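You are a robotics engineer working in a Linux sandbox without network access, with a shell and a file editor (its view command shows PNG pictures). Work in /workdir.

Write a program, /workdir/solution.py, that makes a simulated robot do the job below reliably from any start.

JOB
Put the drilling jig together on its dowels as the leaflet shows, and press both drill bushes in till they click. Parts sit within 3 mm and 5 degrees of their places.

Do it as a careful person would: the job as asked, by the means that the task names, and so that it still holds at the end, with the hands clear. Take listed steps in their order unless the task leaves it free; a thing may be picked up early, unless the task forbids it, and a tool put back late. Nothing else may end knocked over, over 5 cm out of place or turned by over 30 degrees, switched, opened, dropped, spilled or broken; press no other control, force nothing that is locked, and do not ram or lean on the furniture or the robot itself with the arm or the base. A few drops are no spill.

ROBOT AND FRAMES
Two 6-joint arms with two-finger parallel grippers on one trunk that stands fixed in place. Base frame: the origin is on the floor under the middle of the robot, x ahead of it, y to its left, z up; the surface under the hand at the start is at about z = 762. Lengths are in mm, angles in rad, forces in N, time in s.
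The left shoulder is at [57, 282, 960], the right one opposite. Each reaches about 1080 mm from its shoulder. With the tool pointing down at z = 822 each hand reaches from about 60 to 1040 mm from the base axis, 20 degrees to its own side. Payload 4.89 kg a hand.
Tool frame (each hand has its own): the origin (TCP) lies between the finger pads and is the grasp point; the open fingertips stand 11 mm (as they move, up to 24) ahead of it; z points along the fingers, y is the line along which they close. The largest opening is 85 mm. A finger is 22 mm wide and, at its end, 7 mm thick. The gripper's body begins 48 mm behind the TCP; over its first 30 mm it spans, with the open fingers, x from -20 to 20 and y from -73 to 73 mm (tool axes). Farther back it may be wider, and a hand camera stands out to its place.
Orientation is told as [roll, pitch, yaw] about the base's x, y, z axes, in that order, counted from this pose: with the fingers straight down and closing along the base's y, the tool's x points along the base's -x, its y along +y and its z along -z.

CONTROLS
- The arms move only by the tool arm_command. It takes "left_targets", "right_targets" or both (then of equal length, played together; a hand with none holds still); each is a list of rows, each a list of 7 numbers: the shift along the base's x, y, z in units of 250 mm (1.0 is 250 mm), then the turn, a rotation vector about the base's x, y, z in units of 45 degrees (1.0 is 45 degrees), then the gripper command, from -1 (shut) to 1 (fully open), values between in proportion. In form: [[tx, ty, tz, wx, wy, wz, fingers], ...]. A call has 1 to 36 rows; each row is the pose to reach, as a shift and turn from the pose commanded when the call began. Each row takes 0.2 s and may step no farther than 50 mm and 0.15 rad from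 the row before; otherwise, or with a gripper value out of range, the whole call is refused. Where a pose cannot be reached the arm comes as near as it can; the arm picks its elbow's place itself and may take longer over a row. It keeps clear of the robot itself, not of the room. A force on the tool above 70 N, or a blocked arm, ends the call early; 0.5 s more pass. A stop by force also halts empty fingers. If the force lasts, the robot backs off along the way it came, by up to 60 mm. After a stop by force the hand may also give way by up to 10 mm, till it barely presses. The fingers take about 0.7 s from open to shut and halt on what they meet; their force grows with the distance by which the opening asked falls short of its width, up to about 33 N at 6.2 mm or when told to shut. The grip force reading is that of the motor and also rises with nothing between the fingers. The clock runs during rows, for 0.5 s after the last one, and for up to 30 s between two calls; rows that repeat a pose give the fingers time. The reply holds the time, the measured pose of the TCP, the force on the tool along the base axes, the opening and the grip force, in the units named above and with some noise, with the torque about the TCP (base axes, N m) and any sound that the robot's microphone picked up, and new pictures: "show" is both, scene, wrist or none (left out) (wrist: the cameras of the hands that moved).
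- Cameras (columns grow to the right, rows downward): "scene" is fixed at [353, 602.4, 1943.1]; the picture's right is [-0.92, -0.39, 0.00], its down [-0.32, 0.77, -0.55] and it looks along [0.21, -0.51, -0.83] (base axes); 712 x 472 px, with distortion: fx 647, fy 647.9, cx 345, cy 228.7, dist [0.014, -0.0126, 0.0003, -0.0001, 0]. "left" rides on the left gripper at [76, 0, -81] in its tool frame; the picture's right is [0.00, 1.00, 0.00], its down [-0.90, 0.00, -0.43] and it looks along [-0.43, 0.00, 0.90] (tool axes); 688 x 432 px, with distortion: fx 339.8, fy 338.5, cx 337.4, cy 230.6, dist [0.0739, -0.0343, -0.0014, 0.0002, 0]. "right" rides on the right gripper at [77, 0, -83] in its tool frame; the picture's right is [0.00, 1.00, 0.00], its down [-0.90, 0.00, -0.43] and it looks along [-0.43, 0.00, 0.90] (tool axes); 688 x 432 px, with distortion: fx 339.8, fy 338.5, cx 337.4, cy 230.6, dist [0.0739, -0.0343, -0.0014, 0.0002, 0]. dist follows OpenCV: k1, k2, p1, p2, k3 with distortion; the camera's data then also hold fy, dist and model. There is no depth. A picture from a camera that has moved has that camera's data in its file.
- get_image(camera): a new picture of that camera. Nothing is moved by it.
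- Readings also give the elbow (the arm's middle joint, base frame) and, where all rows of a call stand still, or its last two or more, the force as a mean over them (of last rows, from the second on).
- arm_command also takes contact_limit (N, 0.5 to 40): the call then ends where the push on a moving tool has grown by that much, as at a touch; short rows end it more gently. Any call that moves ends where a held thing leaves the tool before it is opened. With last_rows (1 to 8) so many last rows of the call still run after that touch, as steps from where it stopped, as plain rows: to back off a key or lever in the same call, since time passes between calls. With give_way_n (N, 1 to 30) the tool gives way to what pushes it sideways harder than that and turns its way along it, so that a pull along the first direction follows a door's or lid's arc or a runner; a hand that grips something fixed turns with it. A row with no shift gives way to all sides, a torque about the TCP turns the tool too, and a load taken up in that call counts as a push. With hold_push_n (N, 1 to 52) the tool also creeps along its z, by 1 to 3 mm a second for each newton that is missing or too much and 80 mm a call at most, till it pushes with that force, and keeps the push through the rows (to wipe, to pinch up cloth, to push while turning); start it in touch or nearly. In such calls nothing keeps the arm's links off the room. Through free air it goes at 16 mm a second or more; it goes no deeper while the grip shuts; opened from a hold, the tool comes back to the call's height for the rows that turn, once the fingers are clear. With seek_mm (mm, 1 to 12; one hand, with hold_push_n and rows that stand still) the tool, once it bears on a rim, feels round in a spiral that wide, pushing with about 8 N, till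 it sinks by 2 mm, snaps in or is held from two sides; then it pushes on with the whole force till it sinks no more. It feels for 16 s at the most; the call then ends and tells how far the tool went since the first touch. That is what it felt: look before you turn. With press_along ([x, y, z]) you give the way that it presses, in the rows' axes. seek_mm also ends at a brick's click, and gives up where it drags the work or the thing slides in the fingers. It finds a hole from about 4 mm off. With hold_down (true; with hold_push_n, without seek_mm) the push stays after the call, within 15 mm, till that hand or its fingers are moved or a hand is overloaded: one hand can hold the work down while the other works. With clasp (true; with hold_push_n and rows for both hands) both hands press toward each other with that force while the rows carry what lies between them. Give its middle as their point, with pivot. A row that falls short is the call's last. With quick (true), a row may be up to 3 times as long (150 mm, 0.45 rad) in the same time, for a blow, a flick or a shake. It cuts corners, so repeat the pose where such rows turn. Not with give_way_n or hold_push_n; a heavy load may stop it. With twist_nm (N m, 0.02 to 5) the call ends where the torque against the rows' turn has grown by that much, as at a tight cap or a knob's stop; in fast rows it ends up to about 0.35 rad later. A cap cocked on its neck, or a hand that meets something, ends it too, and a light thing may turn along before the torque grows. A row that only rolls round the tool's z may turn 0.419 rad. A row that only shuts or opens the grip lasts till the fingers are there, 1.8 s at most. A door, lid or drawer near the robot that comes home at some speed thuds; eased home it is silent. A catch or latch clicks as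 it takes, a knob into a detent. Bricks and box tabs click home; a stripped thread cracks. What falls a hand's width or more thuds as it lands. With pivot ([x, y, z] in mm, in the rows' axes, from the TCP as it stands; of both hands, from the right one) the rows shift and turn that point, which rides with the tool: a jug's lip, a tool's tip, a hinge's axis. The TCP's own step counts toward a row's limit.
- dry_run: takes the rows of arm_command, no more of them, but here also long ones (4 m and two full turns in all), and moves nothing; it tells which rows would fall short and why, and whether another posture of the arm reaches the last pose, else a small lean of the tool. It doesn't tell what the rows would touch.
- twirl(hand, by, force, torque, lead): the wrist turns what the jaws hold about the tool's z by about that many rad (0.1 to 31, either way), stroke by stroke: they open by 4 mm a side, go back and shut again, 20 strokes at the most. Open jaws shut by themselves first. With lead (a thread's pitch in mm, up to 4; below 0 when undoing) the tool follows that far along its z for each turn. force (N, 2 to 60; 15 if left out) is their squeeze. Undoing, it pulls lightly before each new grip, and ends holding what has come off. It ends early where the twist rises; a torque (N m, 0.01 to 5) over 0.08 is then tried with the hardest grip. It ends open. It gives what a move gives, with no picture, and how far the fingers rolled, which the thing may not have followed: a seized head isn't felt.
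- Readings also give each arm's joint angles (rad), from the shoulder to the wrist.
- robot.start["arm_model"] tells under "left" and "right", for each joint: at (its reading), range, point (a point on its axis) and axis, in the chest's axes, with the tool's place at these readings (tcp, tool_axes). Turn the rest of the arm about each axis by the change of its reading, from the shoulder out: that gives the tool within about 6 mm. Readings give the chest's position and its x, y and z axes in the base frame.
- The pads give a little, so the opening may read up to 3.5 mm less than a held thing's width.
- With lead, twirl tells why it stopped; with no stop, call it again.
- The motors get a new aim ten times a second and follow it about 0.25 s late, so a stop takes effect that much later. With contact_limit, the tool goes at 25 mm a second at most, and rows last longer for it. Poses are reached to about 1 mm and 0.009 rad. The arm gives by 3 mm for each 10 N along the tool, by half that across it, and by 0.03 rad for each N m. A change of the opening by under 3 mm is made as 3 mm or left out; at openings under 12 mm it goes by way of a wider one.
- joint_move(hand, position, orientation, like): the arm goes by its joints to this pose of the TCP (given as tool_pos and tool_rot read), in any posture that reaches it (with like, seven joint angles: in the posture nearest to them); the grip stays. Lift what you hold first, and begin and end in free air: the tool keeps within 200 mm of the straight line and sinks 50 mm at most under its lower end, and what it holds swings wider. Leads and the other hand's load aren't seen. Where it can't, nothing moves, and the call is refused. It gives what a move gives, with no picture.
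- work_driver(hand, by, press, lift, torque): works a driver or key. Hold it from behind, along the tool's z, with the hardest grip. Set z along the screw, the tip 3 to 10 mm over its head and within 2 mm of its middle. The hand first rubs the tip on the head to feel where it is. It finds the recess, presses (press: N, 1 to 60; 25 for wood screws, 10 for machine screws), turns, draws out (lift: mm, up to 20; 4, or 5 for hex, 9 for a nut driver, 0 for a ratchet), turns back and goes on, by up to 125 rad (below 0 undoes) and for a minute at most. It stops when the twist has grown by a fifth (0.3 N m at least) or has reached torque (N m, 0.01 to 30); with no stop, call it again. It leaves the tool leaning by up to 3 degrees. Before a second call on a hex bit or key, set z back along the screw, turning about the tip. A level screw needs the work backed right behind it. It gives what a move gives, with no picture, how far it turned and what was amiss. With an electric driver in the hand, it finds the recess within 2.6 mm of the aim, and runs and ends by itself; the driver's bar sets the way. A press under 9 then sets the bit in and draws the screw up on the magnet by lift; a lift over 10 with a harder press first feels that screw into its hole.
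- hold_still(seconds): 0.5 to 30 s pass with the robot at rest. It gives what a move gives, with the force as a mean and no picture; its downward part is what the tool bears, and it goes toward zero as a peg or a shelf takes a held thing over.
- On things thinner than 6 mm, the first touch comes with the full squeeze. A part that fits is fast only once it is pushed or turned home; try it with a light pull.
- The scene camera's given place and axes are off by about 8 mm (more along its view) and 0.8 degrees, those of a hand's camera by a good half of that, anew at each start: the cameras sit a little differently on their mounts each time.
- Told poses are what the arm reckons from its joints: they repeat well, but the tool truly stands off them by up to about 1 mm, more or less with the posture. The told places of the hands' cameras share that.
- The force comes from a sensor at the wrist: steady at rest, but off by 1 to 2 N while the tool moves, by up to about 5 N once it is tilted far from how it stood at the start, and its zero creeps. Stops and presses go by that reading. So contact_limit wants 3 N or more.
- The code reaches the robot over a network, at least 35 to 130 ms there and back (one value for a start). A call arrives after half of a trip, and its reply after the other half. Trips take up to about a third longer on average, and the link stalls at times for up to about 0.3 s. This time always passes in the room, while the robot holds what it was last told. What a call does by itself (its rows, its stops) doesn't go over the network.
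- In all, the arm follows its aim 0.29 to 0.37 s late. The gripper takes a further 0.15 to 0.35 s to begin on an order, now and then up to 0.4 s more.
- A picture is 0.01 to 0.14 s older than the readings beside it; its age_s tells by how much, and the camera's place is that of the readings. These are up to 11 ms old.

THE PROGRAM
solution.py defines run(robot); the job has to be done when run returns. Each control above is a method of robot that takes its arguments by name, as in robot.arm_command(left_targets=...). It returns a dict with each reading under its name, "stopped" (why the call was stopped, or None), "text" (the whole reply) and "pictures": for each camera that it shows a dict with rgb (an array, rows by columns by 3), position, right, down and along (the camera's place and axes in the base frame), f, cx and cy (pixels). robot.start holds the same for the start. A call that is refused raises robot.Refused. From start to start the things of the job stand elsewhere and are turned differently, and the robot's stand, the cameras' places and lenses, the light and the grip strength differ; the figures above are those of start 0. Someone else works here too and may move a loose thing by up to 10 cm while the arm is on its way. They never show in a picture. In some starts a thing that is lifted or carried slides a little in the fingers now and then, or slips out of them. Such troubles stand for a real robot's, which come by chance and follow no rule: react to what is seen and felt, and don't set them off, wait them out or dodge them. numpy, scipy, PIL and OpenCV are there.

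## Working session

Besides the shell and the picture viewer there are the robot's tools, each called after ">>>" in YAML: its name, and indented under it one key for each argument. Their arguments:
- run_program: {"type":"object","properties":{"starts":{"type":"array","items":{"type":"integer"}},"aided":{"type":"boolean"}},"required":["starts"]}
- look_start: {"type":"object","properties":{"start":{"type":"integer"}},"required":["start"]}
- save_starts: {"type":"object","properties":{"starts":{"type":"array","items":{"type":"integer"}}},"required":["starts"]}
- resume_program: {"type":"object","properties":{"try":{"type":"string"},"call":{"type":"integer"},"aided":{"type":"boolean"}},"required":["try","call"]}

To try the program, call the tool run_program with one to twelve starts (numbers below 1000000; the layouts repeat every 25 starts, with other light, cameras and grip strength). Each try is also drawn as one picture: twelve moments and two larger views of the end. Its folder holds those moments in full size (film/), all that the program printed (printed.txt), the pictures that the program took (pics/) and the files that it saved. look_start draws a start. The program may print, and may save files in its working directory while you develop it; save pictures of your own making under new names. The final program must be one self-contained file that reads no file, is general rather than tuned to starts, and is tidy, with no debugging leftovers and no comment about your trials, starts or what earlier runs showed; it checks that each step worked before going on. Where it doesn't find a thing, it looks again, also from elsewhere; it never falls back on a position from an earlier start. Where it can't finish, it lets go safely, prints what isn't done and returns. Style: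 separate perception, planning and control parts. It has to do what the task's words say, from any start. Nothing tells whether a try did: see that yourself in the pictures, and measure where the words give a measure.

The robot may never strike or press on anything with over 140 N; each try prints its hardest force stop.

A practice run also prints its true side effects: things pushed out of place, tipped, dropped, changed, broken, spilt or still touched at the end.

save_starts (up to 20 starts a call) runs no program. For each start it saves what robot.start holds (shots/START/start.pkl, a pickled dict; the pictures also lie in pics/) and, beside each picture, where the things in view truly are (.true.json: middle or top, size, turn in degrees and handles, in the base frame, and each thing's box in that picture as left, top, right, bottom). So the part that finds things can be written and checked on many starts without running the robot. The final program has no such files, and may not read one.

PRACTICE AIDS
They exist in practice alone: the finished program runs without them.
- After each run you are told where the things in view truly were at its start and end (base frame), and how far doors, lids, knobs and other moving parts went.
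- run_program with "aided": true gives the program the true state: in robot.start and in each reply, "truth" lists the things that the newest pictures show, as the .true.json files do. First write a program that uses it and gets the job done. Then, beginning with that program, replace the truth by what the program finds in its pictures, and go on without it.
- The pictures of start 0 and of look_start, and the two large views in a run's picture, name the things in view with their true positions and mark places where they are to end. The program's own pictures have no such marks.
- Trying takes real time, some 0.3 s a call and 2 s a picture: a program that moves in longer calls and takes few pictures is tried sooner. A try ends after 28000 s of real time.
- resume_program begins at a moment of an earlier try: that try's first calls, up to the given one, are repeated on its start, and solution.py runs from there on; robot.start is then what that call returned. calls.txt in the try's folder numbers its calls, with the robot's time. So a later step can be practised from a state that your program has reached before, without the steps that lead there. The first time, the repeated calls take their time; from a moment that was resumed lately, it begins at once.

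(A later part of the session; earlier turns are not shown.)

```bash
cd /workdir; ls; ls dev tmp runs; wc -l dev/*; cat dev/p00_head.py dev/p10_shapes.py dev/p12_kit.py dev/p14_parts.py
```

```text
dev
pics
runs
shots
solution.py
start0
tmp
dev:
base.py
e1.py
e2.py
e3.py
e4.py
p00_head.py
p10_shapes.py
p12_kit.py
p14_parts.py
p20_view.py
p22_calib.py
p30_kin.py
p40_arm.py
xlib.py

runs:
003_start0
004_start0
004_start7
005_start0
006_start25

tmp:
a.png
b.png
cal1.py
cal2.py
fing.py
lib.py
list.py
m0.png
m1.py
m12.png
m18.png
m2.py
m24.png
m6.png
mont.py
mount_004_start0_left.pkl
mount_004_start0_right.pkl
mount_004_start7_left.pkl
mount_004_start7_right.pkl
t1.py
v1.py
   21 dev/base.py
   18 dev/e1.py
   21 dev/e2.py
   56 dev/e3.py
   69 dev/e4.py
   86 dev/p00_head.py
  146 dev/p10_shapes.py
   56 dev/p12_kit.py
   29 dev/p14_parts.py
  159 dev/p20_view.py
   83 dev/p22_calib.py
   56 dev/p30_kin.py
   86 dev/p40_arm.py
   24 dev/xlib.py
  910 total
"""Puts the drilling jig together: pads, dowels, fence, guide, end stop, bridge and bushes.

Lengths are in mm, angles in rad, forces in N. Poses are 4 x 4 matrices.
"""
import itertools
from dataclasses import dataclass, field

import cv2
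import numpy as np
from scipy.optimize import least_squares
from scipy.spatial.transform import Rotation

# ======================================================================================
# Geometry
# ======================================================================================

X, Y, Z = np.eye(3)
DOWN = np.diag([-1.0, 1.0, -1.0])  # the tool's axes at roll = pitch = yaw = 0
rad = np.radians


def unit(v):
    return v / (np.linalg.norm(v, axis=-1, keepdims=True) + 1e-12)


def turn(vector):
    """The rotation matrix of a rotation vector."""
    return cv2.Rodrigues(np.asarray(vector, float))[0]


def turn_of(matrix):
    """The rotation vector of a rotation matrix."""
    return Rotation.from_matrix(matrix).as_rotvec()


def pose(position=(0, 0, 0), rotation=None):
    result = np.eye(4)
    result[:3, 3] = position
    if rotation is not None:
        result[:3, :3] = rotation
    return result


def inverse(a):
    return pose(-a[:3, :3].T @ a[:3, 3], a[:3, :3].T)


def carry(a, points):
    """Points of a frame, told in the frame that its pose is given in."""
    return np.asarray(points, float) @ a[:3, :3].T + a[:3, 3]


def shifted(a, shift):
    result = a.copy()
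    result[..., :3, 3] += shift
    return result


def nudged(a, step):
    """A pose moved by a shift and a rotation vector, both in its own axes."""
    return a @ pose(step[:3], turn(step[3:]))


def offset(a, b):
    """The step that nudges pose a into pose b."""
    between = inverse(a) @ b
    return np.r_[between[:3, 3], turn_of(between[:3, :3])]


def blend(a, b, share):
    """The pose at that share of the straight way from a to b."""
    return nudged(a, offset(a, b) * share)


def frame(z_axis, x_hint):
    """Axes with the given z, and x as near to the hint as can be."""
    z_axis = unit(np.asarray(z_axis, float))
    y_axis = unit(np.cross(z_axis, x_hint))
    return np.column_stack([np.cross(y_axis, z_axis), y_axis, z_axis])


def tool_axes(yaw, lean=0.0):
    """Fingers down, leant away from the camera's side by lean, then turned about the vertical."""
    return turn(Z * yaw) @ turn(-Y * lean) @ DOWN


# ======================================================================================
# Shapes
# ======================================================================================


@dataclass
class Block:
    """A box, or a cylinder about its z, given by its pose and its half sizes."""

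    place: np.ndarray
    half: np.ndarray
    round: bool = False

    def moved(self, a):
        return Block(a @ self.place, self.half, self.round)

    def distance(self, points):
        """The signed distance of points from the surface."""
        local = np.abs((points - self.place[:3, 3]) @ self.place[:3, :3])
        if self.round:
            beyond = np.stack([np.hypot(local[..., 0], local[..., 1]), local[..., 2]], -1) - self.half[1:]
        else:
            beyond = local - self.half
        return np.linalg.norm(np.maximum(beyond, 0), axis=-1) + np.minimum(beyond.max(-1), 0)

    def entry(self, eye, rays, grow=0.0):
        """How many lengths of each ray it takes to enter the block; infinite if it misses."""
        start = (eye - self.place[:3, 3]) @ self.place[:3, :3]
        way = rays @ self.place[:3, :3] + 1e-9
        half = self.half + grow
        one, other = (-half - start) / way, (half - start) / way
        enter, leave = np.minimum(one, other).max(-1), np.maximum(one, other).min(-1)
        if self.round:
            square = (way[..., :2] ** 2).sum(-1)
            middle = -(way[..., :2] * start[..., :2]).sum(-1) / square
            spread = middle**2 - ((start[..., :2] ** 2).sum(-1) - half[0] ** 2) / square
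            root = np.sqrt(np.maximum(spread, 0))
            enter, leave = np.maximum(enter, middle - root), np.minimum(leave, middle + root)
        return np.where((enter < leave) & (leave > 0), enter, np.inf)

    def skin(self, spacing):
        """Points all over the surface."""
        def steps(half):
            return np.linspace(-half, half, max(2, int(np.ceil(2 * half / spacing)) + 1))

        if self.round:
            angles = np.linspace(0, 2 * np.pi, max(8, int(2 * np.pi * self.half[0] / spacing)), endpoint=False)
            rim = np.column_stack([np.cos(angles), np.sin(angles), 0 * angles]) * self.half[0]
            local = np.vstack([rim + Z * z for z in steps(self.half[2])] + [Z * self.half[2], -Z * self.half[2]])
        else:
            local = np.array(list(itertools.product(*map(steps, self.half))))
            local = local[np.isclose(np.abs(local), self.half).any(1)]
        return carry(self.place, local)


def box(middle, size):
    return Block(pose(middle), np.array(size) / 2)


def box_between(low, high):
    return box((np.array(low) + high) / 2, np.abs(np.array(high, float) - low))


def cylinder(middle, diameter, height):
    return Block(pose(middle), np.array([diameter, diameter, height]) / 2, round=True)


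# An edge is sampled in rows of: point, tangent, the normals of the two faces that meet there, kind.
OUTLINE, CREASE, HOLLOW = 0, 1, 2


def straight_edge(a, b, normals, kind, spacing):
    count = max(3, int(np.linalg.norm(b - a) / spacing))
    share = (np.arange(count)[:, None] + 1) / (count + 1)
    return np.hstack([a + (b - a) * share, np.tile(np.r_[unit(b - a), np.ravel(normals), kind], (count, 1))])


def round_edge(middle, diameter, face, kind, count=20):
    """The rim of a hole (HOLLOW) or of a cylinder (OUTLINE) in a face that looks up (1) or down (-1)."""
    angles = np.linspace(0, 2 * np.pi, count, endpoint=False)
    out = np.column_stack([np.cos(angles), np.sin(angles), 0 * angles])
    up = np.tile(Z * face, (count, 1))
    second = up if kind == HOLLOW else out
    return np.column_stack([middle + out * diameter / 2, np.cross(up, out), up, second, np.full(count, kind)])


def rectangle_edges(middle, size, kind, spacing):
    """The rim of a pocket (HOLLOW) or of a plate's top (OUTLINE)."""
    corners = np.array(middle) + np.array([[1, -1, 0], [1, 1, 0], [-1, 1, 0], [-1, -1, 0]]) * np.r_[size, 0] / 2
    return np.vstack([straight_edge(a, b, (Z, Z), kind, spacing) for a, b in zip(corners, np.roll(corners, -1, 0))])


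def box_edges(size, spacing):
    half, rows = np.array(size) / 2, []
    for axis, (s, t) in itertools.product(range(3), itertools.product((1, -1), repeat=2)):
        along, first, second = np.roll(np.eye(3), -axis, axis=0)
        middle = (s * first + t * second) * half
        rows.append(straight_edge(middle - along * half, middle + along * half, (s * first, t * second), OUTLINE, spacing))
    return np.vstack(rows)


@dataclass
class Shape:
    """A rigid thing as the blocks that it fills and the edges that a camera can see of it."""

    blocks: list
    edges: np.ndarray

    def at(self, place):
        return [block.moved(place) for block in self.blocks]

    def seen_from(self, eye):
        """The points, tangents and kinds of the edges that show from a point in the shape's frame.

        Tangents run so that the shape (or the hollow) lies on their left.
        """
        point, tangent, first, second = (self.edges[:, i:i + 3] for i in (0, 3, 6, 9))
        sight = unit(eye - point)
        one, other = (first * sight).sum(1), (second * sight).sum(1)
        folded = (first * second).sum(1) < 0.5
        kind = np.where(folded & (np.minimum(one, other) > 0), CREASE, self.edges[:, 12])
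        outward = (np.cross(tangent, sight) * (first + second)).sum(1)
        tangent = np.where((folded & (outward < 0))[:, None], -tangent, tangent)
        rows = [np.column_stack([point, tangent, kind])[np.maximum(one, other) > np.where(folded, 0.0, 0.2)]]
        for block in self.blocks:
            radius, away = block.half[0], np.hypot(*eye[:2])
            if block.round and away > 1.2 * radius:
                heights = np.linspace(-1, 1, int(block.half[2]) + 4)[1:-1, None] * block.half[2] + block.place[2, 3]
                for side in (1, -1):
                    angle = np.arctan2(eye[1], eye[0]) + side * np.arccos(radius / away)
                    line = radius * (X * np.cos(angle) + Y * np.sin(angle)) + Z * heights
                    rows.append(np.column_stack([line, np.tile(np.r_[Z * side, OUTLINE], (len(line), 1))]))
        rows = np.vstack(rows)
        if len(self.blocks) > 1:
            rows = rows[~hidden(eye, rows[:, :3], self.blocks, grow=-0.3)]
        return rows[:, :3], rows[:, 3:6], rows[:, 6]


def hidden(eye, points, blocks, grow=0.0):
    """Which of the points one of the blocks covers from the eye."""
    covered = np.zeros(points.shape[:-1], bool)
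    for block in blocks:
        covered |= block.entry(eye, points - eye, grow) < 1
    return covered


# ======================================================================================
# The kit and the gripper
# ======================================================================================
# The jig's frame lies in the middle of the base's top face, y along it toward the end stop.

BASE_SIZE = (110.0, 290.0, 24.0)
BOARD_LEVEL, BENCH_LEVEL = -24.0, -36.0
HOLES = np.array([[32.5, -90, 0], [32.5, 70, 0], [32.5, 124, 0], [-32.5, 10, 0], [-32.5, 70, 0], [-32.5, 124, 0]])
POCKETS = np.array([[0, -85.0, 0], [0, 70.0, 0]])
BASE = Shape(
    [box((0, 0, -12), BASE_SIZE)],
    np.vstack([round_edge(hole, 10.1, 1, HOLLOW) for hole in HOLES]
              + [rectangle_edges(pocket, (34.8, 60.8), HOLLOW, 5) for pocket in POCKETS]
              + [rectangle_edges((0, 0, 0), BASE_SIZE[:2], OUTLINE, 8)]))

PAD_LENGTH, PAD_WIDTH, PAD_THICKNESS, TIP_RADIUS = 37.5, 22.0, 7.3, 5.0


def tip_ahead(gap):
    """How far the fingertips stand ahead of the TCP; they swing forward as they close."""
    return np.sqrt(57.5**2 - (gap / 2 - 5.7) ** 2) - 33.0


def finger_blocks(gap):
    """Both fingers with their links, in the tool's frame."""
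    tip, blocks = tip_ahead(gap), []
    for side in (1, -1):
        def across(y):
            return side * (gap / 2 + y)

        blocks += [box_between((-11, across(0), tip - PAD_LENGTH), (11, across(PAD_THICKNESS), tip)),
                   box_between((-8, across(7), tip - 36), (8, across(14), tip - 5)),
                   box_between((-14, across(2), tip - 52), (14, across(20), tip - 31))]
        for root, end, width in (((0, side * 13, -77), (0, across(7.5), tip - 44.5), 39),
                                 ((0, side * (56 + gap / 11), -66 - gap / 4), (0, across(25.5), tip - 51), 30)):
            way = np.subtract(end, root)
            place = pose(np.add(end, root) / 2, frame(way, X))
            blocks.append(Block(place, np.array([width / 2, 6.5, np.linalg.norm(way) / 2 + 6])))
    return blocks


def finger_edges(gap):
    """The edges of the finger pads that the hand's own camera sees sharply."""
    tip, half, rows = tip_ahead(gap), PAD_WIDTH / 2, []
    corner = TIP_RADIUS * (1 - np.sqrt(0.5))
    for side in (1, -1):
        inner, outer = side * gap / 2, side * (gap / 2 + PAD_THICKNESS)
        ends = [((half - corner, inner, tip - corner), (half - corner, outer, tip - corner)),
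                ((half, inner + side, tip - PAD_LENGTH), (half, outer, tip - PAD_LENGTH))]
        if gap > 30:
            ends += [((-half, inner, tip - PAD_LENGTH), (-half, inner, tip - TIP_RADIUS)),
                     ((-half + TIP_RADIUS, inner, tip), (half - TIP_RADIUS, inner, tip))]
        rows += [straight_edge(np.array(a), np.array(b), (X, X), OUTLINE, 1.5) for a, b in ends]
    return np.vstack(rows)


def drilled(size, holes, spacing):
    """A box with holes (x, y, diameter) through it along its z."""
    rims = [round_edge(np.array([x, y, face * size[2] / 2]), diameter, face, HOLLOW)
            for x, y, diameter in holes for face in (1, -1)]
    return Shape([box((0, 0, 0), size)], np.vstack([box_edges(size, spacing)] + rims))


def bar(length, hole):
    return drilled((length, 26, 30), [(hole, 0, 10.4), (-hole, 0, 10.4)], 3 + length / 80)


def bridge():
    shape = drilled((91, 58, 12), [(32.5, 0, 10.4), (-32.5, 0, 10.4), (0, 16, 16), (0, -16, 16)], 3.5)
    off_corner = (np.abs(shape.edges[:, 0]) < 41) | (np.abs(shape.edges[:, 1]) < 24.5)
    return Shape(shape.blocks, shape.edges[off_corner])


def dowel():
    return Shape([cylinder((0, 0, 0), 10, 59)],
                 np.vstack([round_edge(Z * 29.5 * face, 9.2, face, OUTLINE) for face in (1, -1)]))


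def bush():
    rims = [round_edge(Z * 10.2, 21.6, 1, OUTLINE, 28), round_edge(Z * 0.7, 21.6, -1, OUTLINE, 24),
            round_edge(Z * -10.2, 15.2, -1, OUTLINE, 24)]
    bores = [round_edge(Z * 10.0 * face, 10, face, HOLLOW, 14) for face in (1, -1)]
    return Shape([cylinder((0, 0, 5.5), 22, 10), cylinder((0, 0, -5), 16, 11)], np.vstack(rims + bores))
```

```bash
cd /workdir; cat dev/p20_view.py dev/p22_calib.py
```

```text
# ======================================================================================
# Perception: pictures and the fitting of shapes to them
# ======================================================================================


def told_place(picture):
    """The camera's pose as the robot tells it."""
    axes = np.column_stack([picture["right"], picture["down"], picture["along"]])
    return pose(picture["position"], Rotation.from_matrix(axes).as_matrix())


class View:
    """A picture, with the poses of its camera and of the tool that carries the camera."""

    def __init__(self, picture, mount, tool=None, gap=None):
        self.rgb = cv2.GaussianBlur(picture["rgb"].astype(np.float32), (0, 0), 0.7)
        self.focal = np.array([picture["f"], picture.get("fy", picture["f"])])
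        self.centre = np.array([picture["cx"], picture["cy"]])
        self.lens = np.array(picture.get("dist", np.zeros(5)), float)
        self.size = np.array(self.rgb.shape[1::-1])
        self.tool = np.eye(4) if tool is None else tool
        self.gap = gap
        self.fingers = [] if gap is None else [block.moved(self.tool) for block in finger_blocks(gap)]
        self.set_mount(mount)

    def set_mount(self, mount):
        self.place = self.tool @ mount
        self.eye = self.place[:3, 3]

    def project(self, points):
        """The pixels of points; those behind or far beside the camera land outside the picture."""
        local = (points - self.eye) @ self.place[:3, :3]
        flat = np.clip(local[..., :2] / np.maximum(local[..., 2:], 1e-3), -1.25, 1.25)
        x, y = flat[..., 0], flat[..., 1]
        k1, k2, p1, p2, k3 = self.lens
        square = x * x + y * y
        bent = np.minimum(square, 1.7)
        scale = 1 + bent * (k1 + bent * (k2 + bent * k3))
        return np.stack([x * scale + 2 * p1 * x * y + p2 * (square + 2 * x * x),
                         y * scale + 2 * p2 * x * y + p1 * (square + 2 * y * y)], -1) * self.focal + self.centre

    def rays(self, pixels):
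        flat = (np.reshape(pixels, (-1, 1, 2)) - self.centre) / self.focal
        flat = cv2.undistortPoints(flat, np.eye(3), self.lens).reshape(-1, 2)
        return np.column_stack([flat, np.ones(len(flat))]) @ self.place[:3, :3].T

    def on_level(self, pixels, height):
        """Where the pixels' rays meet a level plane."""
        rays = self.rays(pixels)
        return self.eye + rays * (height - self.eye[2]) / np.minimum(rays[:, 2:], -0.05)

    def within(self, pixels, margin=3):
        return ((pixels > margin) & (pixels < self.size - 1 - margin)).all(-1)

    def shows(self, points, others=()):
        """Which points lie in the picture with neither the fingers nor other blocks before them."""
        return (self.within(self.project(points)) & ~hidden(self.eye, points, self.fingers[:2], 0.6)
                & ~hidden(self.eye, points, self.fingers[2:], 2.0) & ~hidden(self.eye, points, others, 0.3))


def sample(image, pixels):
    """The image's values at pixels (n, m, 2)."""
    return cv2.remap(image, pixels.astype(np.float32), None, cv2.INTER_LINEAR, borderMode=cv2.BORDER_REPLICATE)


@dataclass
class Matches:
    """Points on a shape's edges, and how far across them the picture's edges lie."""

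    points: np.ndarray    # in the shape's frame
    slopes: np.ndarray    # pixels across the edge per mm, in the camera's frame
    shifts: np.ndarray    # pixels
    strength: np.ndarray  # 0 to 1
    kinds: np.ndarray

    def errors(self, in_camera):
        return (self.slopes * carry(in_camera, self.points)).sum(1) - self.shifts


def match_edges(view, place, points, tangents, kinds, reach):
    """Looks across each edge point, up to reach pixels away, for a step in the picture's colour."""
    if not len(points):
        return Matches(points, points, kinds, kinds, kinds)
    where, along = carry(place, points), tangents @ place[:3, :3].T
    outward = unit(np.cross(along, view.eye - where))
    pixels = view.project(where)
    forward = unit(view.project(where + 0.1 * along) - pixels)
    normal = np.column_stack([-forward[:, 1], forward[:, 0]])
    rate = ((view.project(where + 0.1 * outward) - pixels) * normal).sum(1) / 0.1
    normal *= np.sign(rate)[:, None]

    steps = np.arange(-reach - 1.5, reach + 1.6, 0.5)
    profile = sum(sample(view.rgb, (pixels + k * forward)[:, None] + normal[:, None] * steps[:, None])
                  for k in (-1, 0, 1)) / 3
    change = profile[:, 4:] - profile[:, :-4]
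    size = np.linalg.norm(change, axis=2)
    size[(kinds == HOLLOW)[:, None] & (change.sum(2) < 0)] = 0
    before, here, after = size[:, :-2], size[:, 1:-1], size[:, 2:]
    steps = steps[3:-3]
    contrast = here / (12 + 0.18 * np.linalg.norm(profile[:, 3:-3], axis=2))
    merit = np.where((here >= before) & (here > after), np.sqrt(contrast), 0) * np.exp(-0.5 * (steps / reach) ** 2)
    best = np.arange(len(points)), merit.argmax(1)
    fine = 0.25 * (before - after)[best] / ((before - 2 * here + after)[best] - 1e-6)
    strength = np.where(merit[best] > 0, np.clip(contrast[best] * 1.3 - 0.15, 0, 1), 0)
    slopes = (outward * np.abs(rate)[:, None]) @ view.place[:3, :3]
    return Matches(points, slopes, steps[best[1]] + np.clip(fine, -0.5, 0.5), strength, kinds)


def match_shape(view, shape, place, reach, others=()):
    points, tangents, kinds = shape.seen_from(carry(inverse(place), view.eye))
    shown = view.shows(carry(place, points), others)
    return match_edges(view, place, points[shown], tangents[shown], kinds[shown], reach)


@dataclass
class Belief:
    """A pose with its uncertainty: three shifts and three turns, along the given axes."""

    place: np.ndarray
    spread: tuple
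    axes: np.ndarray = field(default_factory=lambda: np.eye(3))


@dataclass
class Fit:
    place: np.ndarray
    support: float  # the share of the edges in view that the pictures bear out
    count: int      # edge points in view
    cost: float     # how far it lies from what was believed, in spreads squared


def fit_shape(views, shape, belief, reaches=(6, 4, 2.5, 2), others=(), start=None):
    """Moves a shape till its edges lie on those of the pictures."""
    place = (belief.place if start is None else start).copy()
    stiffness = np.kron(np.eye(2), belief.axes.T) / np.array(belief.spread)[:, None]

    def strain():
        return stiffness @ np.r_[place[:3, 3] - belief.place[:3, 3], turn_of(place[:3, :3] @ belief.place[:3, :3].T)]

    for reach in reaches:
        found = [match_shape(view, shape, place, reach, others) for view in views]
        points, shifts, strength, kinds = (np.concatenate([getattr(m, name) for m in found])
                                           for name in ("points", "shifts", "strength", "kinds"))
        if len(points) < 6:
            return Fit(place, 0.0, len(points), 0.0)
        slopes = np.vstack([m.slopes @ view.place[:3, :3].T for m, view in zip(found, views)])
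        eyes = np.repeat([view.eye for view in views], [len(m.points) for m in found], axis=0)
        for tolerance in (reach / 2, reach / 3, reach / 4):
            arms = points @ place[:3, :3].T
            errors = (slopes * (arms + place[:3, 3] - eyes)).sum(1) - shifts
            weights = strength / (1 + (errors / tolerance) ** 2) ** 2
            jacobian = np.hstack([slopes, np.cross(arms, slopes)])
            step = -np.linalg.solve(jacobian.T @ (jacobian * weights[:, None]) + stiffness.T @ stiffness,
                                    jacobian.T @ (weights * errors) + stiffness.T @ strain())
            place = pose(place[:3, 3] + step[:3], turn(step[3:]) @ place[:3, :3])
    support = np.average(np.sqrt(strength) * np.exp(-0.5 * errors**2), weights=np.where(kinds == CREASE, 0.4, 1))
    return Fit(place, support, len(points), float(strain() @ strain()))


# ======================================================================================
# Perception: the base, and how the cameras sit on the hands
# ======================================================================================


def dark_spots(view):
    """The middles of small dark spots on bright ground."""
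    grey = view.rgb.mean(2)
    ground = cv2.morphologyEx(grey, cv2.MORPH_CLOSE, np.ones((33, 33), np.uint8))
    _, labels, stats, middles = cv2.connectedComponentsWithStats((grey < 0.7 * ground).astype(np.uint8))
    width, height, area = stats[:, 2:].T
    bright = sample(ground, middles[None])[0] > 0.65 * np.percentile(grey, 98)
    return middles[(area > 15) & (area < 900) & (area > 0.55 * width * height) & bright
                   & (np.maximum(width, height) < 2.5 * np.minimum(width, height))]


def find_base(view, level):
    """The base's pose, from the pattern of its holes in one picture; None if it doesn't show."""
    pixels = dark_spots(view)
    if len(pixels) < 4:
        return None
    spots = view.on_level(pixels, level) @ [1, 1j, 0]
    holes = HOLES @ [1, 1j, 0]
    guesses = {}
    for (a, b), (i, j) in itertools.product(itertools.combinations(range(len(holes)), 2),
                                            itertools.permutations(range(len(spots)), 2)):
        factor = (spots[j] - spots[i]) / (holes[b] - holes[a])
        if 0.75 < abs(factor) < 1.3:
            origin = spots[i] - factor * holes[a]
            apart = np.abs((origin + factor * holes)[:, None] - spots)
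            pairs = tuple(np.where(apart.min(1) < 4, apart.argmin(1), -1))
            if sum(k >= 0 for k in pairs) >= 4:
                middle = view.eye + (np.array([origin.real, origin.imag, level]) - view.eye) / abs(factor)
                guesses[pairs] = pose(middle, turn(Z * np.angle(factor)))
    fits = [fit_shape([view], BASE, Belief(guess, (9, 9, 9, 0.03, 0.03, 0.05))) for guess in guesses.values()]
    best = max(fits, key=lambda fit: fit.support, default=None)
    return best.place if best and best.support > 0.55 else None


def calibrate(views, bases, mount):
    """How the camera and the gripper truly sit in the told tool frame, and the base's pose.

    bases holds the base's pose as each view shows it with the camera at the told mount.
    """
    seen = [inverse(view.place) @ base for view, base in zip(views, bases)]
    base, gripper = pose(bases[0][:3, 3], turn(Z * turn_of(bases[0][:3, :3])[2])), np.eye(4)
    arm_error = np.array([0.3, 0.3, 0.3, 0.0012, 0.0012, 0.0012])
    gripper_error = np.array([0.6, 0.6, 0.4, 0.002, 0.002, 0.002])
    scale = np.array([1, 1, 1, 0.005, 0.005, 0.005])

    def disagreement(x):
        return np.concatenate([offset(nudged(base, x[6:]), view.tool @ nudged(mount, x[:6]) @ t) / scale
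                               for view, t in zip(views, seen)] + [x[:6] / scale / 30, x[9:11] / 0.002])

    x = least_squares(disagreement, np.zeros(12), x_scale=np.tile(scale, 2)).x
    mount, base = nudged(mount, x[:6]), nudged(base, x[6:])
    for reach in (8, 4, 2):
        of_base, of_fingers = [], []
        for view, t in zip(views, seen):
            view.set_mount(mount)
            of_base.append(match_shape(view, BASE, view.place @ t, 2))
            edges = finger_edges(view.gap)
            of_fingers.append(match_edges(view, view.tool @ gripper, edges[:, :3], edges[:, 3:6], edges[:, 12], reach))

        def errors(x):
            camera, fingers = nudged(mount, x[:6]), nudged(gripper, x[12:18])
            rows = [x[9:11] / 0.002, offset(np.eye(4), fingers) / gripper_error]
            for view, slip, on_base, on_fingers in zip(views, x[18:].reshape(-1, 6), of_base, of_fingers):
                in_camera = inverse(nudged(view.tool, slip) @ camera) @ nudged(base, x[6:12])
                rows += [softened(on_base.errors(in_camera), 0.5) * on_base.strength, slip / arm_error,
                         softened(on_fingers.errors(inverse(camera) @ fingers), reach / 4) * on_fingers.strength]
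            return np.concatenate(rows)

        x = least_squares(errors, np.zeros(18 + 6 * len(views)), x_scale=np.tile(scale, 3 + len(views)), max_nfev=12).x
        mount, base, gripper = nudged(mount, x[:6]), nudged(base, x[6:12]), nudged(gripper, x[12:18])
    return mount, gripper, base


def softened(errors, tolerance):
    """Errors whose squares grow only slowly beyond the tolerance."""
    return np.sign(errors) * tolerance * np.sqrt(np.log1p((errors / tolerance) ** 2))
```

```bash
cd /workdir; cat dev/p30_kin.py dev/p40_arm.py dev/xlib.py dev/e4.py tmp/lib.py tmp/list.py
```

```text
class Kinematics:
    """One arm's joints and links. The right arm is reckoned as it is, the left as its mirror image."""

    def __init__(self, start, side):
        model = start["arm_model"][side]
        points, axes = np.array(model["point"]), np.array(model["axis"])
        self.mirror = np.array([1.0, 1.0 if side == "right" else -1.0, 1.0])
        self.root = points[0] + start["chest position"]
        across = axes[1]

        def length(a, b):
            return np.linalg.norm(np.cross(b - a, across))

        self.upper, self.fore = length(points[1], points[3]), length(points[3], points[4])
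        self.aside = abs((points[5] - points[0]) @ across)
        self.wrist = abs((points[6] - points[5]) @ axes[5])
        self.hand = abs((model["tcp"] - points[5]) @ axes[6])
        self.limits = np.delete(np.array(model["range"]), 2, axis=0)

    def joints(self, tools):
        """The elbow-up joint angles for tool poses (n, 4, 4); NaN where out of reach."""
        tools = np.asarray(tools).reshape(-1, 4, 4)
        x_axis, z_axis = tools[:, :3, 0] * self.mirror, tools[:, :3, 2] * self.mirror
        wrist = (tools[:, :3, 3] - self.root) * self.mirror - self.hand * z_axis
        with np.errstate(invalid="ignore"):
            pan = np.arctan2(wrist[:, 1], wrist[:, 0]) - np.arcsin(self.aside / np.hypot(*wrist[:, :2].T))
            ahead = np.column_stack([np.cos(pan), np.sin(pan), 0 * pan])
            across = np.cross(Z, ahead)
            swing = np.arccos(np.clip((z_axis * across).sum(1), -1, 1))
            pitch = np.arctan2(-(z_axis * ahead).sum(1), -z_axis[:, 2])
            link = ahead * np.cos(pitch)[:, None] - Z * np.sin(pitch)[:, None]
            roll = np.arctan2((np.cross(-link, x_axis) * z_axis).sum(1), -(link * x_axis).sum(1))
            end = wrist - self.wrist * link
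            out, up = (end * ahead).sum(1), end[:, 2]
            elbow = np.arccos((out**2 + up**2 - self.upper**2 - self.fore**2) / (2 * self.upper * self.fore))
        lift = np.arctan2(out, up) - np.arctan2(self.fore * np.sin(elbow), self.upper + self.fore * np.cos(elbow))
        return np.column_stack([pan, lift, elbow, lift + elbow - pitch, swing, roll])

    def chain(self, joints):
        """The tool poses and the points (n, 4, 3) of elbow, forearm's end and the two wrist joints."""
        pan, lift, elbow, bend, swing, roll = (q[:, None] for q in np.reshape(joints, (-1, 6)).T)
        ahead = X * np.cos(pan) + Y * np.sin(pan)
        across = np.cross(Z, ahead)
        pitch = lift + elbow - bend
        link = ahead * np.cos(pitch) - Z * np.sin(pitch)
        z_axis = across * np.cos(swing) - (ahead * np.sin(pitch) + Z * np.cos(pitch)) * np.sin(swing)
        x_axis = -link * np.cos(roll) - np.cross(z_axis, link) * np.sin(roll)
        knee = self.upper * (ahead * np.sin(lift) + Z * np.cos(lift))
        end = knee + self.fore * (ahead * np.sin(lift + elbow) + Z * np.cos(lift + elbow))
        first = end + self.aside * across
        second = first + self.wrist * link
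        points = np.stack([knee, end, first, second], axis=1) * self.mirror + self.root
        x_axis, z_axis = x_axis * self.mirror, z_axis * self.mirror
        tools = np.tile(np.eye(4), (len(points), 1, 1))
        tools[:, :3] = np.stack([x_axis, np.cross(z_axis, x_axis), z_axis, points[:, 3] + self.hand * z_axis], axis=2)
        return tools, points
# ======================================================================================
# Control: one arm
# ======================================================================================

OPEN, SHUT = 85.0, 0.0
ROWS_PER_CALL, ROW_SHIFT, ROW_TURN = 36, 40.0, 0.13


class Arm:
    """Moves one hand. Its poses are those of the true gripper, once it is calibrated."""

    def __init__(self, robot, side):
        self.robot, self.side = robot, side
        self.kinematics = Kinematics(robot.start, side)
        self.reading = robot.start
        self.opening = OPEN
        self.gripper = np.eye(4)
        self.told_mount = inverse(self.pose) @ told_place(robot.start["pictures"][side])
        self.mount = self.told_mount

    def read(self, name):
        return np.array(self.reading[f"{self.side}_{name}"], float)

    @property
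    def pose(self):
        axes = Rotation.from_euler("xyz", self.read("tool_rot")).as_matrix() @ DOWN
        return pose(self.read("tool_pos"), axes) @ self.gripper

    @property
    def joints(self):
        return np.delete(self.read("joint angles"), 2)

    @property
    def gap(self):
        return float(self.read("finger_gap"))

    @property
    def force(self):
        return self.read("contact_force")

    def set_calibration(self, mount, gripper):
        self.gripper, self.mount = gripper, inverse(gripper) @ mount

    def command(self, steps, **options):
        """Plays steps (shift and turn from where the call begins); returns why it stopped, or None."""
        fingers = np.clip(2 * self.opening / OPEN - 1, -1, 1)
        rows = [[*map(float, step[:3] / 250), *map(float, step[3:] / (np.pi / 4)), float(fingers)] for step in steps]
        self.reading = self.robot.arm_command(**{f"{self.side}_targets": rows}, **options)
        return self.reading["stopped"]

    def follow(self, waypoints, settle=1, **options):
        """Moves through the poses on straight ways; returns why it stopped, or None."""
        rows, last = [], self.pose
        for target in waypoints:
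            step = offset(last, target)
            count = int(max(np.linalg.norm(step[:3]) / ROW_SHIFT, np.linalg.norm(step[3:]) / ROW_TURN)) + 1
            rows += [blend(last, target, (k + 1) / count) for k in range(count)]
            last = target
        rows += [last] * settle
        told, origin = inverse(self.gripper), self.pose
        for first in range(0, len(rows), ROWS_PER_CALL):
            part, begin = [row @ told for row in rows[first:first + ROWS_PER_CALL]], origin @ told
            stopped = self.command([np.r_[row[:3, 3] - begin[:3, 3], turn_of(row[:3, :3] @ begin[:3, :3].T)]
                                    for row in part], **options)
            if stopped:
                return stopped
            origin = part[-1] @ self.gripper
        return None

    def shift(self, way, pace=ROW_SHIFT, **options):
        """Moves the commanded pose along a straight way, pace mm a row; returns why it stopped, or None."""
        count = min(int(np.linalg.norm(way) / pace) + 1, ROWS_PER_CALL)
        return self.command([np.r_[np.array(way) * (k + 1) / count, 0, 0, 0] for k in range(count)], **options)

    def set_opening(self, opening):
        self.opening = opening
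        self.command([np.zeros(6)] * 2)

    def rest(self):
        self.reading = self.robot.hold_still(seconds=0.5)

    def look(self):
        picture = self.robot.get_image(camera=self.side)["pictures"][self.side]
        return View(picture, self.mount, told_place(picture) @ inverse(self.told_mount) @ self.gripper, self.gap)


import pickle,time
np.set_printoptions(precision=2,suppress=True,linewidth=170)
LOG=open('log.txt','w')
def log(*a): print(*a,file=LOG); LOG.flush()
SAVED=[]
def keep(tag,view,**kw): SAVED.append(dict(tag=tag,rgb=view.rgb.astype(np.float16),focal=view.focal,centre=view.centre,lens=view.lens,tool=view.tool,place=view.place,gap=view.gap,**kw))
def dump(): pickle.dump(SAVED,open('views.pkl','wb'))
def jpath(arm,T):
    a=arm.kinematics.joints(arm.pose)[0]; b=arm.kinematics.joints(T)[0]
    n=int(np.abs(b-a).max()/0.05)+1
    P=arm.kinematics.chain(a+(b-a)*np.linspace(0,1,n+1)[1:,None])[0]
    return arm.follow(list(P[1::2])+[T])
def quick_cal(arm,o):
    sg=1 if arm.side=='left' else -1
    views=[]
    for p,yaw,lean,g in (((10,10,110),0,0,85),((0,50,90),0,0,42),((-10,30,120),sg*80,0,85),((-10,20,110),-sg*60,-20,60)):
        arm.opening=g; jpath(arm,pose(o+p,tool_axes(rad(yaw),rad(lean)))); arm.rest(); views.append(arm.look())
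    bases=[find_base(v,o[2]) for v in views]
    m,G,b=calibrate(views,bases,arm.mount); arm.set_calibration(m,G); arm.base=b
    log(arm.side,'cal',G[:3,3],b[:3,3]-o)
def st(arm,tag):
    r=arm.reading
    extra=[l for l in r['text'].splitlines() if not l.startswith(('left_','right_','chest','time_s','left joints','right joints'))]
    log('  ',tag,'t',r['time_s'],'tcp',carry(inverse(arm.base),arm.pose[:3,3]),'F',arm.force,'M',arm.read('moment'),'gap',arm.gap,r['stopped'],extra)
PADS=drilled((60,34,20),[],3); DOW=dowel(); BUSH=bush()
def pick(arm,shape,P,yaw,width,tipz,offs=0):
    """top grasp; tipz: height of tips rel. part centre"""
    arm.opening=width+14
    T=pose(P[:3,3]+Z*(tipz+tip_ahead(width)),tool_axes(yaw))
    arm.follow([shifted(arm.pose,Z*max(0,900-arm.pose[2,3]))]); jpath(arm,shifted(T,Z*60)); 
    v=arm.look(); oth=[box_between((-70,181,-24),(15,295,-4)).moved(arm.base)] if shape is DOW else []
    f=fit_shape([v],shape,Belief(P,(1.5,1.5,.3,.003,.003,.03)),others=oth); keep('pre',v,part=f.place)
    log('pick fit',f.place[:3,3]-P[:3,3],f.support)
    P=f.place; T=pose(P[:3,3]+Z*(tipz+tip_ahead(width)),tool_axes(yaw))
    arm.follow([shifted(T,Z*25),T],contact_limit=10)
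    arm.set_opening(SHUT)
    grasp=inverse(arm.pose)@P
    arm.shift(Z*75)
    return grasp
def inhand(arm,v,shape,grasp):
    g=grasp.copy(); g[1,3]=0
    f=fit_shape([v],shape,Belief(v.tool@g,(1,.15,1,.003,.02,.003),v.tool[:3,:3]))
    new=inverse(v.tool)@f.place
    log('  inhand d',new[:3,3]-grasp[:3,3],np.degrees(turn_of(new[:3,:3]@grasp[:3,:3].T)),round(f.support,2),f.count)
    return new
def place(arm,shape,grasp,goal,entry,err=(0,0,0),mode='steps',force=20):
    G=arm.base@goal
    r=jpath(arm,shifted(G@inverse(grasp),Z*(entry+35))); r=r or arm.follow([shifted(G@inverse(grasp),Z*(entry+8))],settle=2)
    if r or arm.gap<3: st(arm,'LOST'); return None
    v=arm.look(); grasp=inhand(arm,v,shape,grasp)
    fb=fit_shape([v],BASE,Belief(arm.base,(.4,.4,.3,.001,.001,.002)),(3,2),others=shape.at(v.tool@grasp)+PLACED(arm))
    keep('hover',v,part=v.tool@grasp,base=fb.place)
    T=shifted(fb.place@goal@inverse(grasp),Z*entry+err)
    arm.follow([shifted(T,Z*7)])
    for h in (5.5,4,2.5,1.5):
        e=T[:3,3]+Z*h-arm.pose[:3,3]; arm.shift(e); log('   align left',T[:3,3]+Z*h-arm.pose[:3,3],np.degrees(offset(arm.pose,T)[3:]))
    def at(tag): log('  ',tag,'t',arm.reading['time_s'],'part',carry(inverse(fb.place),(arm.pose@grasp)[:3,3])-goal[:3,3],'F',arm.force,'M',arm.read('moment'),[l for l in arm.reading['text'].splitlines() if not l.startswith(('left_','right_','chest','time_s','left joints','right joints'))])
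    if mode=='steps':
        for k in range(16):
            arm.shift(-Z*2.2); at('step')
            if arm.force[2]>32: break
        arm.shift(Z*arm.force[2]*.25); at('back')
    elif mode=='seek':
        arm.shift(-Z*(entry+3),3,contact_limit=5); at('touch')
        arm.command([np.zeros(6)]*5,hold_push_n=force,seek_mm=3); at('seek'); arm.rest(); at('rest')
    elif mode=='limit':
        arm.shift(-Z*(entry+12),5,contact_limit=force); at('limit')
    elif mode=='push':
        arm.shift(-Z*(entry+3),3,contact_limit=5); at('touch')
        arm.command([np.zeros(6)]*12,hold_push_n=force); at('push'); arm.rest(); at('rest')
    return grasp
DONE=[]
def PLACED(arm): return [b for sh,g in DONE for b in sh.at(arm.base@g)]
def release(arm,width,shape,goal):
    arm.set_opening(width+8); arm.shift(Z*55); DONE.append((shape,goal))
    log('  truth',[(t['name'],np.array(t['centre'])-[715,-70,798],t['tilt']) for t in arm.reading['truth'] if np.linalg.norm(np.array(t['centre'])-carry(arm.base,goal[:3,3]))<15 and 'jig' not in t['name']])
def run(robot):
  try:
    L,R=Arm(robot,'left'),Arm(robot,'right'); o=np.array([715,-70,798.])
    park=lambda a: jpath(a,pose((450,480 if a is L else -480,1050),DOWN))
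    park(R); quick_cal(L,o); park(L); quick_cal(R,o)
    for d in [(0,0,-5)]+[(.3,0,0)]*3+[(-.3,0,0)]*3+[(0,.3,0)]*3+[(0,-.3,0)]*3+[(0,0,-2)]*3+[(0,0,2)]*2:
        p=R.pose[:3,3]; R.shift(np.array(d)); a=R.pose[:3,3]-p; log('small',d,a)
    g=pick(R,PADS,R.base@pose((-18,-280,-14),turn(Z*rad(142))),rad(-38),34,1.5)
    goal=pose(POCKETS[1],turn(Z*rad(90))); place(R,PADS,g,goal,10,err=np.array([.9,.9,0]),mode='seek',force=15); release(R,34,PADS,goal); keep('after',R.look())
    park(R)
    slots=[(x,y) for y in (196,238,280) for x in (0,-55)]
    for k,(h,s) in enumerate(zip(HOLES,slots)):
        log('DOWEL',k)
        g=pick(L,DOW,L.base@pose((*s,6)),0,10,8)
        goal=pose(h+Z*12); place(L,DOW,g,goal,18,err=np.array([(0,0,0),(0,0,0),(1,0,0),(0,1.8,0),(0,0,0),(-1.3,0,0)][k]),mode=['steps','limit','limit','seek','push','limit'][k],force=30); release(L,10,DOW,goal)
    keep('after',L.look())
  finally: dump()
import glob,pickle,sys,time
for _f in sorted(glob.glob('/workdir/dev/p[0-8]*.py')): exec(compile(open(_f).read(),_f,'exec'))
np.set_printoptions(precision=3,suppress=True,linewidth=170)
def draw(view,items,k=2,crop=None,gamma=.75):
    im=(255*np.clip(view.rgb[:,:,::-1]/255.,0,1)**gamma).astype(np.uint8)
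    im=cv2.resize(im,None,fx=k,fy=k,interpolation=cv2.INTER_CUBIC)
    for it in items:
        sh,pl=it[:2]; col=it[2] if len(it)>2 else (0,255,0)
        P=carry(pl,sh.seen_from(carry(inverse(pl),view.eye))[0]) if hasattr(sh,'edges') else carry(pl,sh)
        for u in view.project(P): cv2.circle(im,tuple(((u+.5)*k).astype(int)),1 if k>2 else 0,col,-1)
    if crop is not None:
        c=(view.project(np.array(crop[0],float))*k).astype(int); r=crop[1]*k
        im=cv2.copyMakeBorder(im,2000,2000,2000,2000,0); c+=2000
        im=im[c[1]-r:c[1]+r,c[0]-r:c[0]+r]
    return np.ascontiguousarray(im[::-1,::-1])
def grid(ims,n,path='/workdir/tmp/a.png'):
    ims=list(ims)
    while len(ims)%n: ims.append(ims[0]*0)
    cv2.imwrite(path,np.vstack([np.hstack(ims[i:i+n]) for i in range(0,len(ims),n)]))
def old_views(run,file,calrun):
    out=[]
    for s in pickle.load(open(f'/workdir/runs/{run}/{file}','rb')):
        if isinstance(s,tuple):
            pic=s[0]; side='right' if len(out)<11 else 'left'; gap=85.2
        else: pic,side,gap=s['pic'],s['side'],s['gap']
        m,G,b,M=pickle.load(open(f'/workdir/tmp/mount_{calrun}_{side}.pkl','rb'))
        v=View(pic,inverse(G)@m,told_place(pic)@inverse(M)@G,gap); v.base=b; out.append(v)
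    return out
def ortho(v,z,xr,yr,k=4,step=10):
    xs=np.arange(xr[1],xr[0],-1/k); ys=np.arange(yr[1],yr[0],-1/k)
    P=np.stack(np.broadcast_arrays(xs[:,None],ys[None],z),-1)
    im=sample(v.rgb,v.project(carry(v.base,P)))
    im=np.ascontiguousarray((255*(im[:,:,::-1]/255.)**.75).astype(np.uint8))
    for x in range(-400,400,step):
        for y in range(-500,500,step):
            cv2.circle(im,(int((yr[1]-y)*k),int((xr[1]-x)*k)),2 if x%50==0 and y%50==0 else 1,(255,0,0) if x%50==0 and y%50==0 else (0,0,0),-1)
    return im
def load_views(run):
    out=[]
    for s in pickle.load(open(f'/workdir/runs/{run}/views.pkl','rb')):
        v=View.__new__(View); v.__dict__.update(s); v.rgb=s['rgb'].astype(np.float32); v.size=np.array(v.rgb.shape[1::-1]); v.eye=v.place[:3,3]
        v.fingers=[] if v.gap is None else [b.moved(v.tool) for b in finger_blocks(v.gap)]; out.append(v)
    return out
import pickle, numpy as np, json
for s in range(25):
    seen={}
    for c in ('scene','left','right'):
        t=json.load(open(f'shots/{s}/pics/000_{c}.true.json'))
        for x in t['things']: seen[(x['name'],tuple(x['centre']))]=x
    dw=np.array([x['centre'] for x in seen.values() if 'dowel' in x['name']])
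    o=np.array([dw[:,0].max(),dw[:,1].max()-280])
    L=[]
    for x in seen.values():
        if 'dowel' in x['name'] or 'bit' in x['name'] or 'board' in x['name']: continue
        c=np.array(x['centre'])
        if x['name']=='jig base' and abs(c[:2]-o).max()<.5 and x['yaw']==-90: continue
        L.append(f"{x['name'].split()[-1]}({c[0]-o[0]:.0f},{c[1]-o[1]:.0f},{c[2]:.0f} y{x['yaw']:.0f}"+(f" T{x['tilt']}" if x['tilt'] else "")+")")
    print(s,o,' '.join(L))
```

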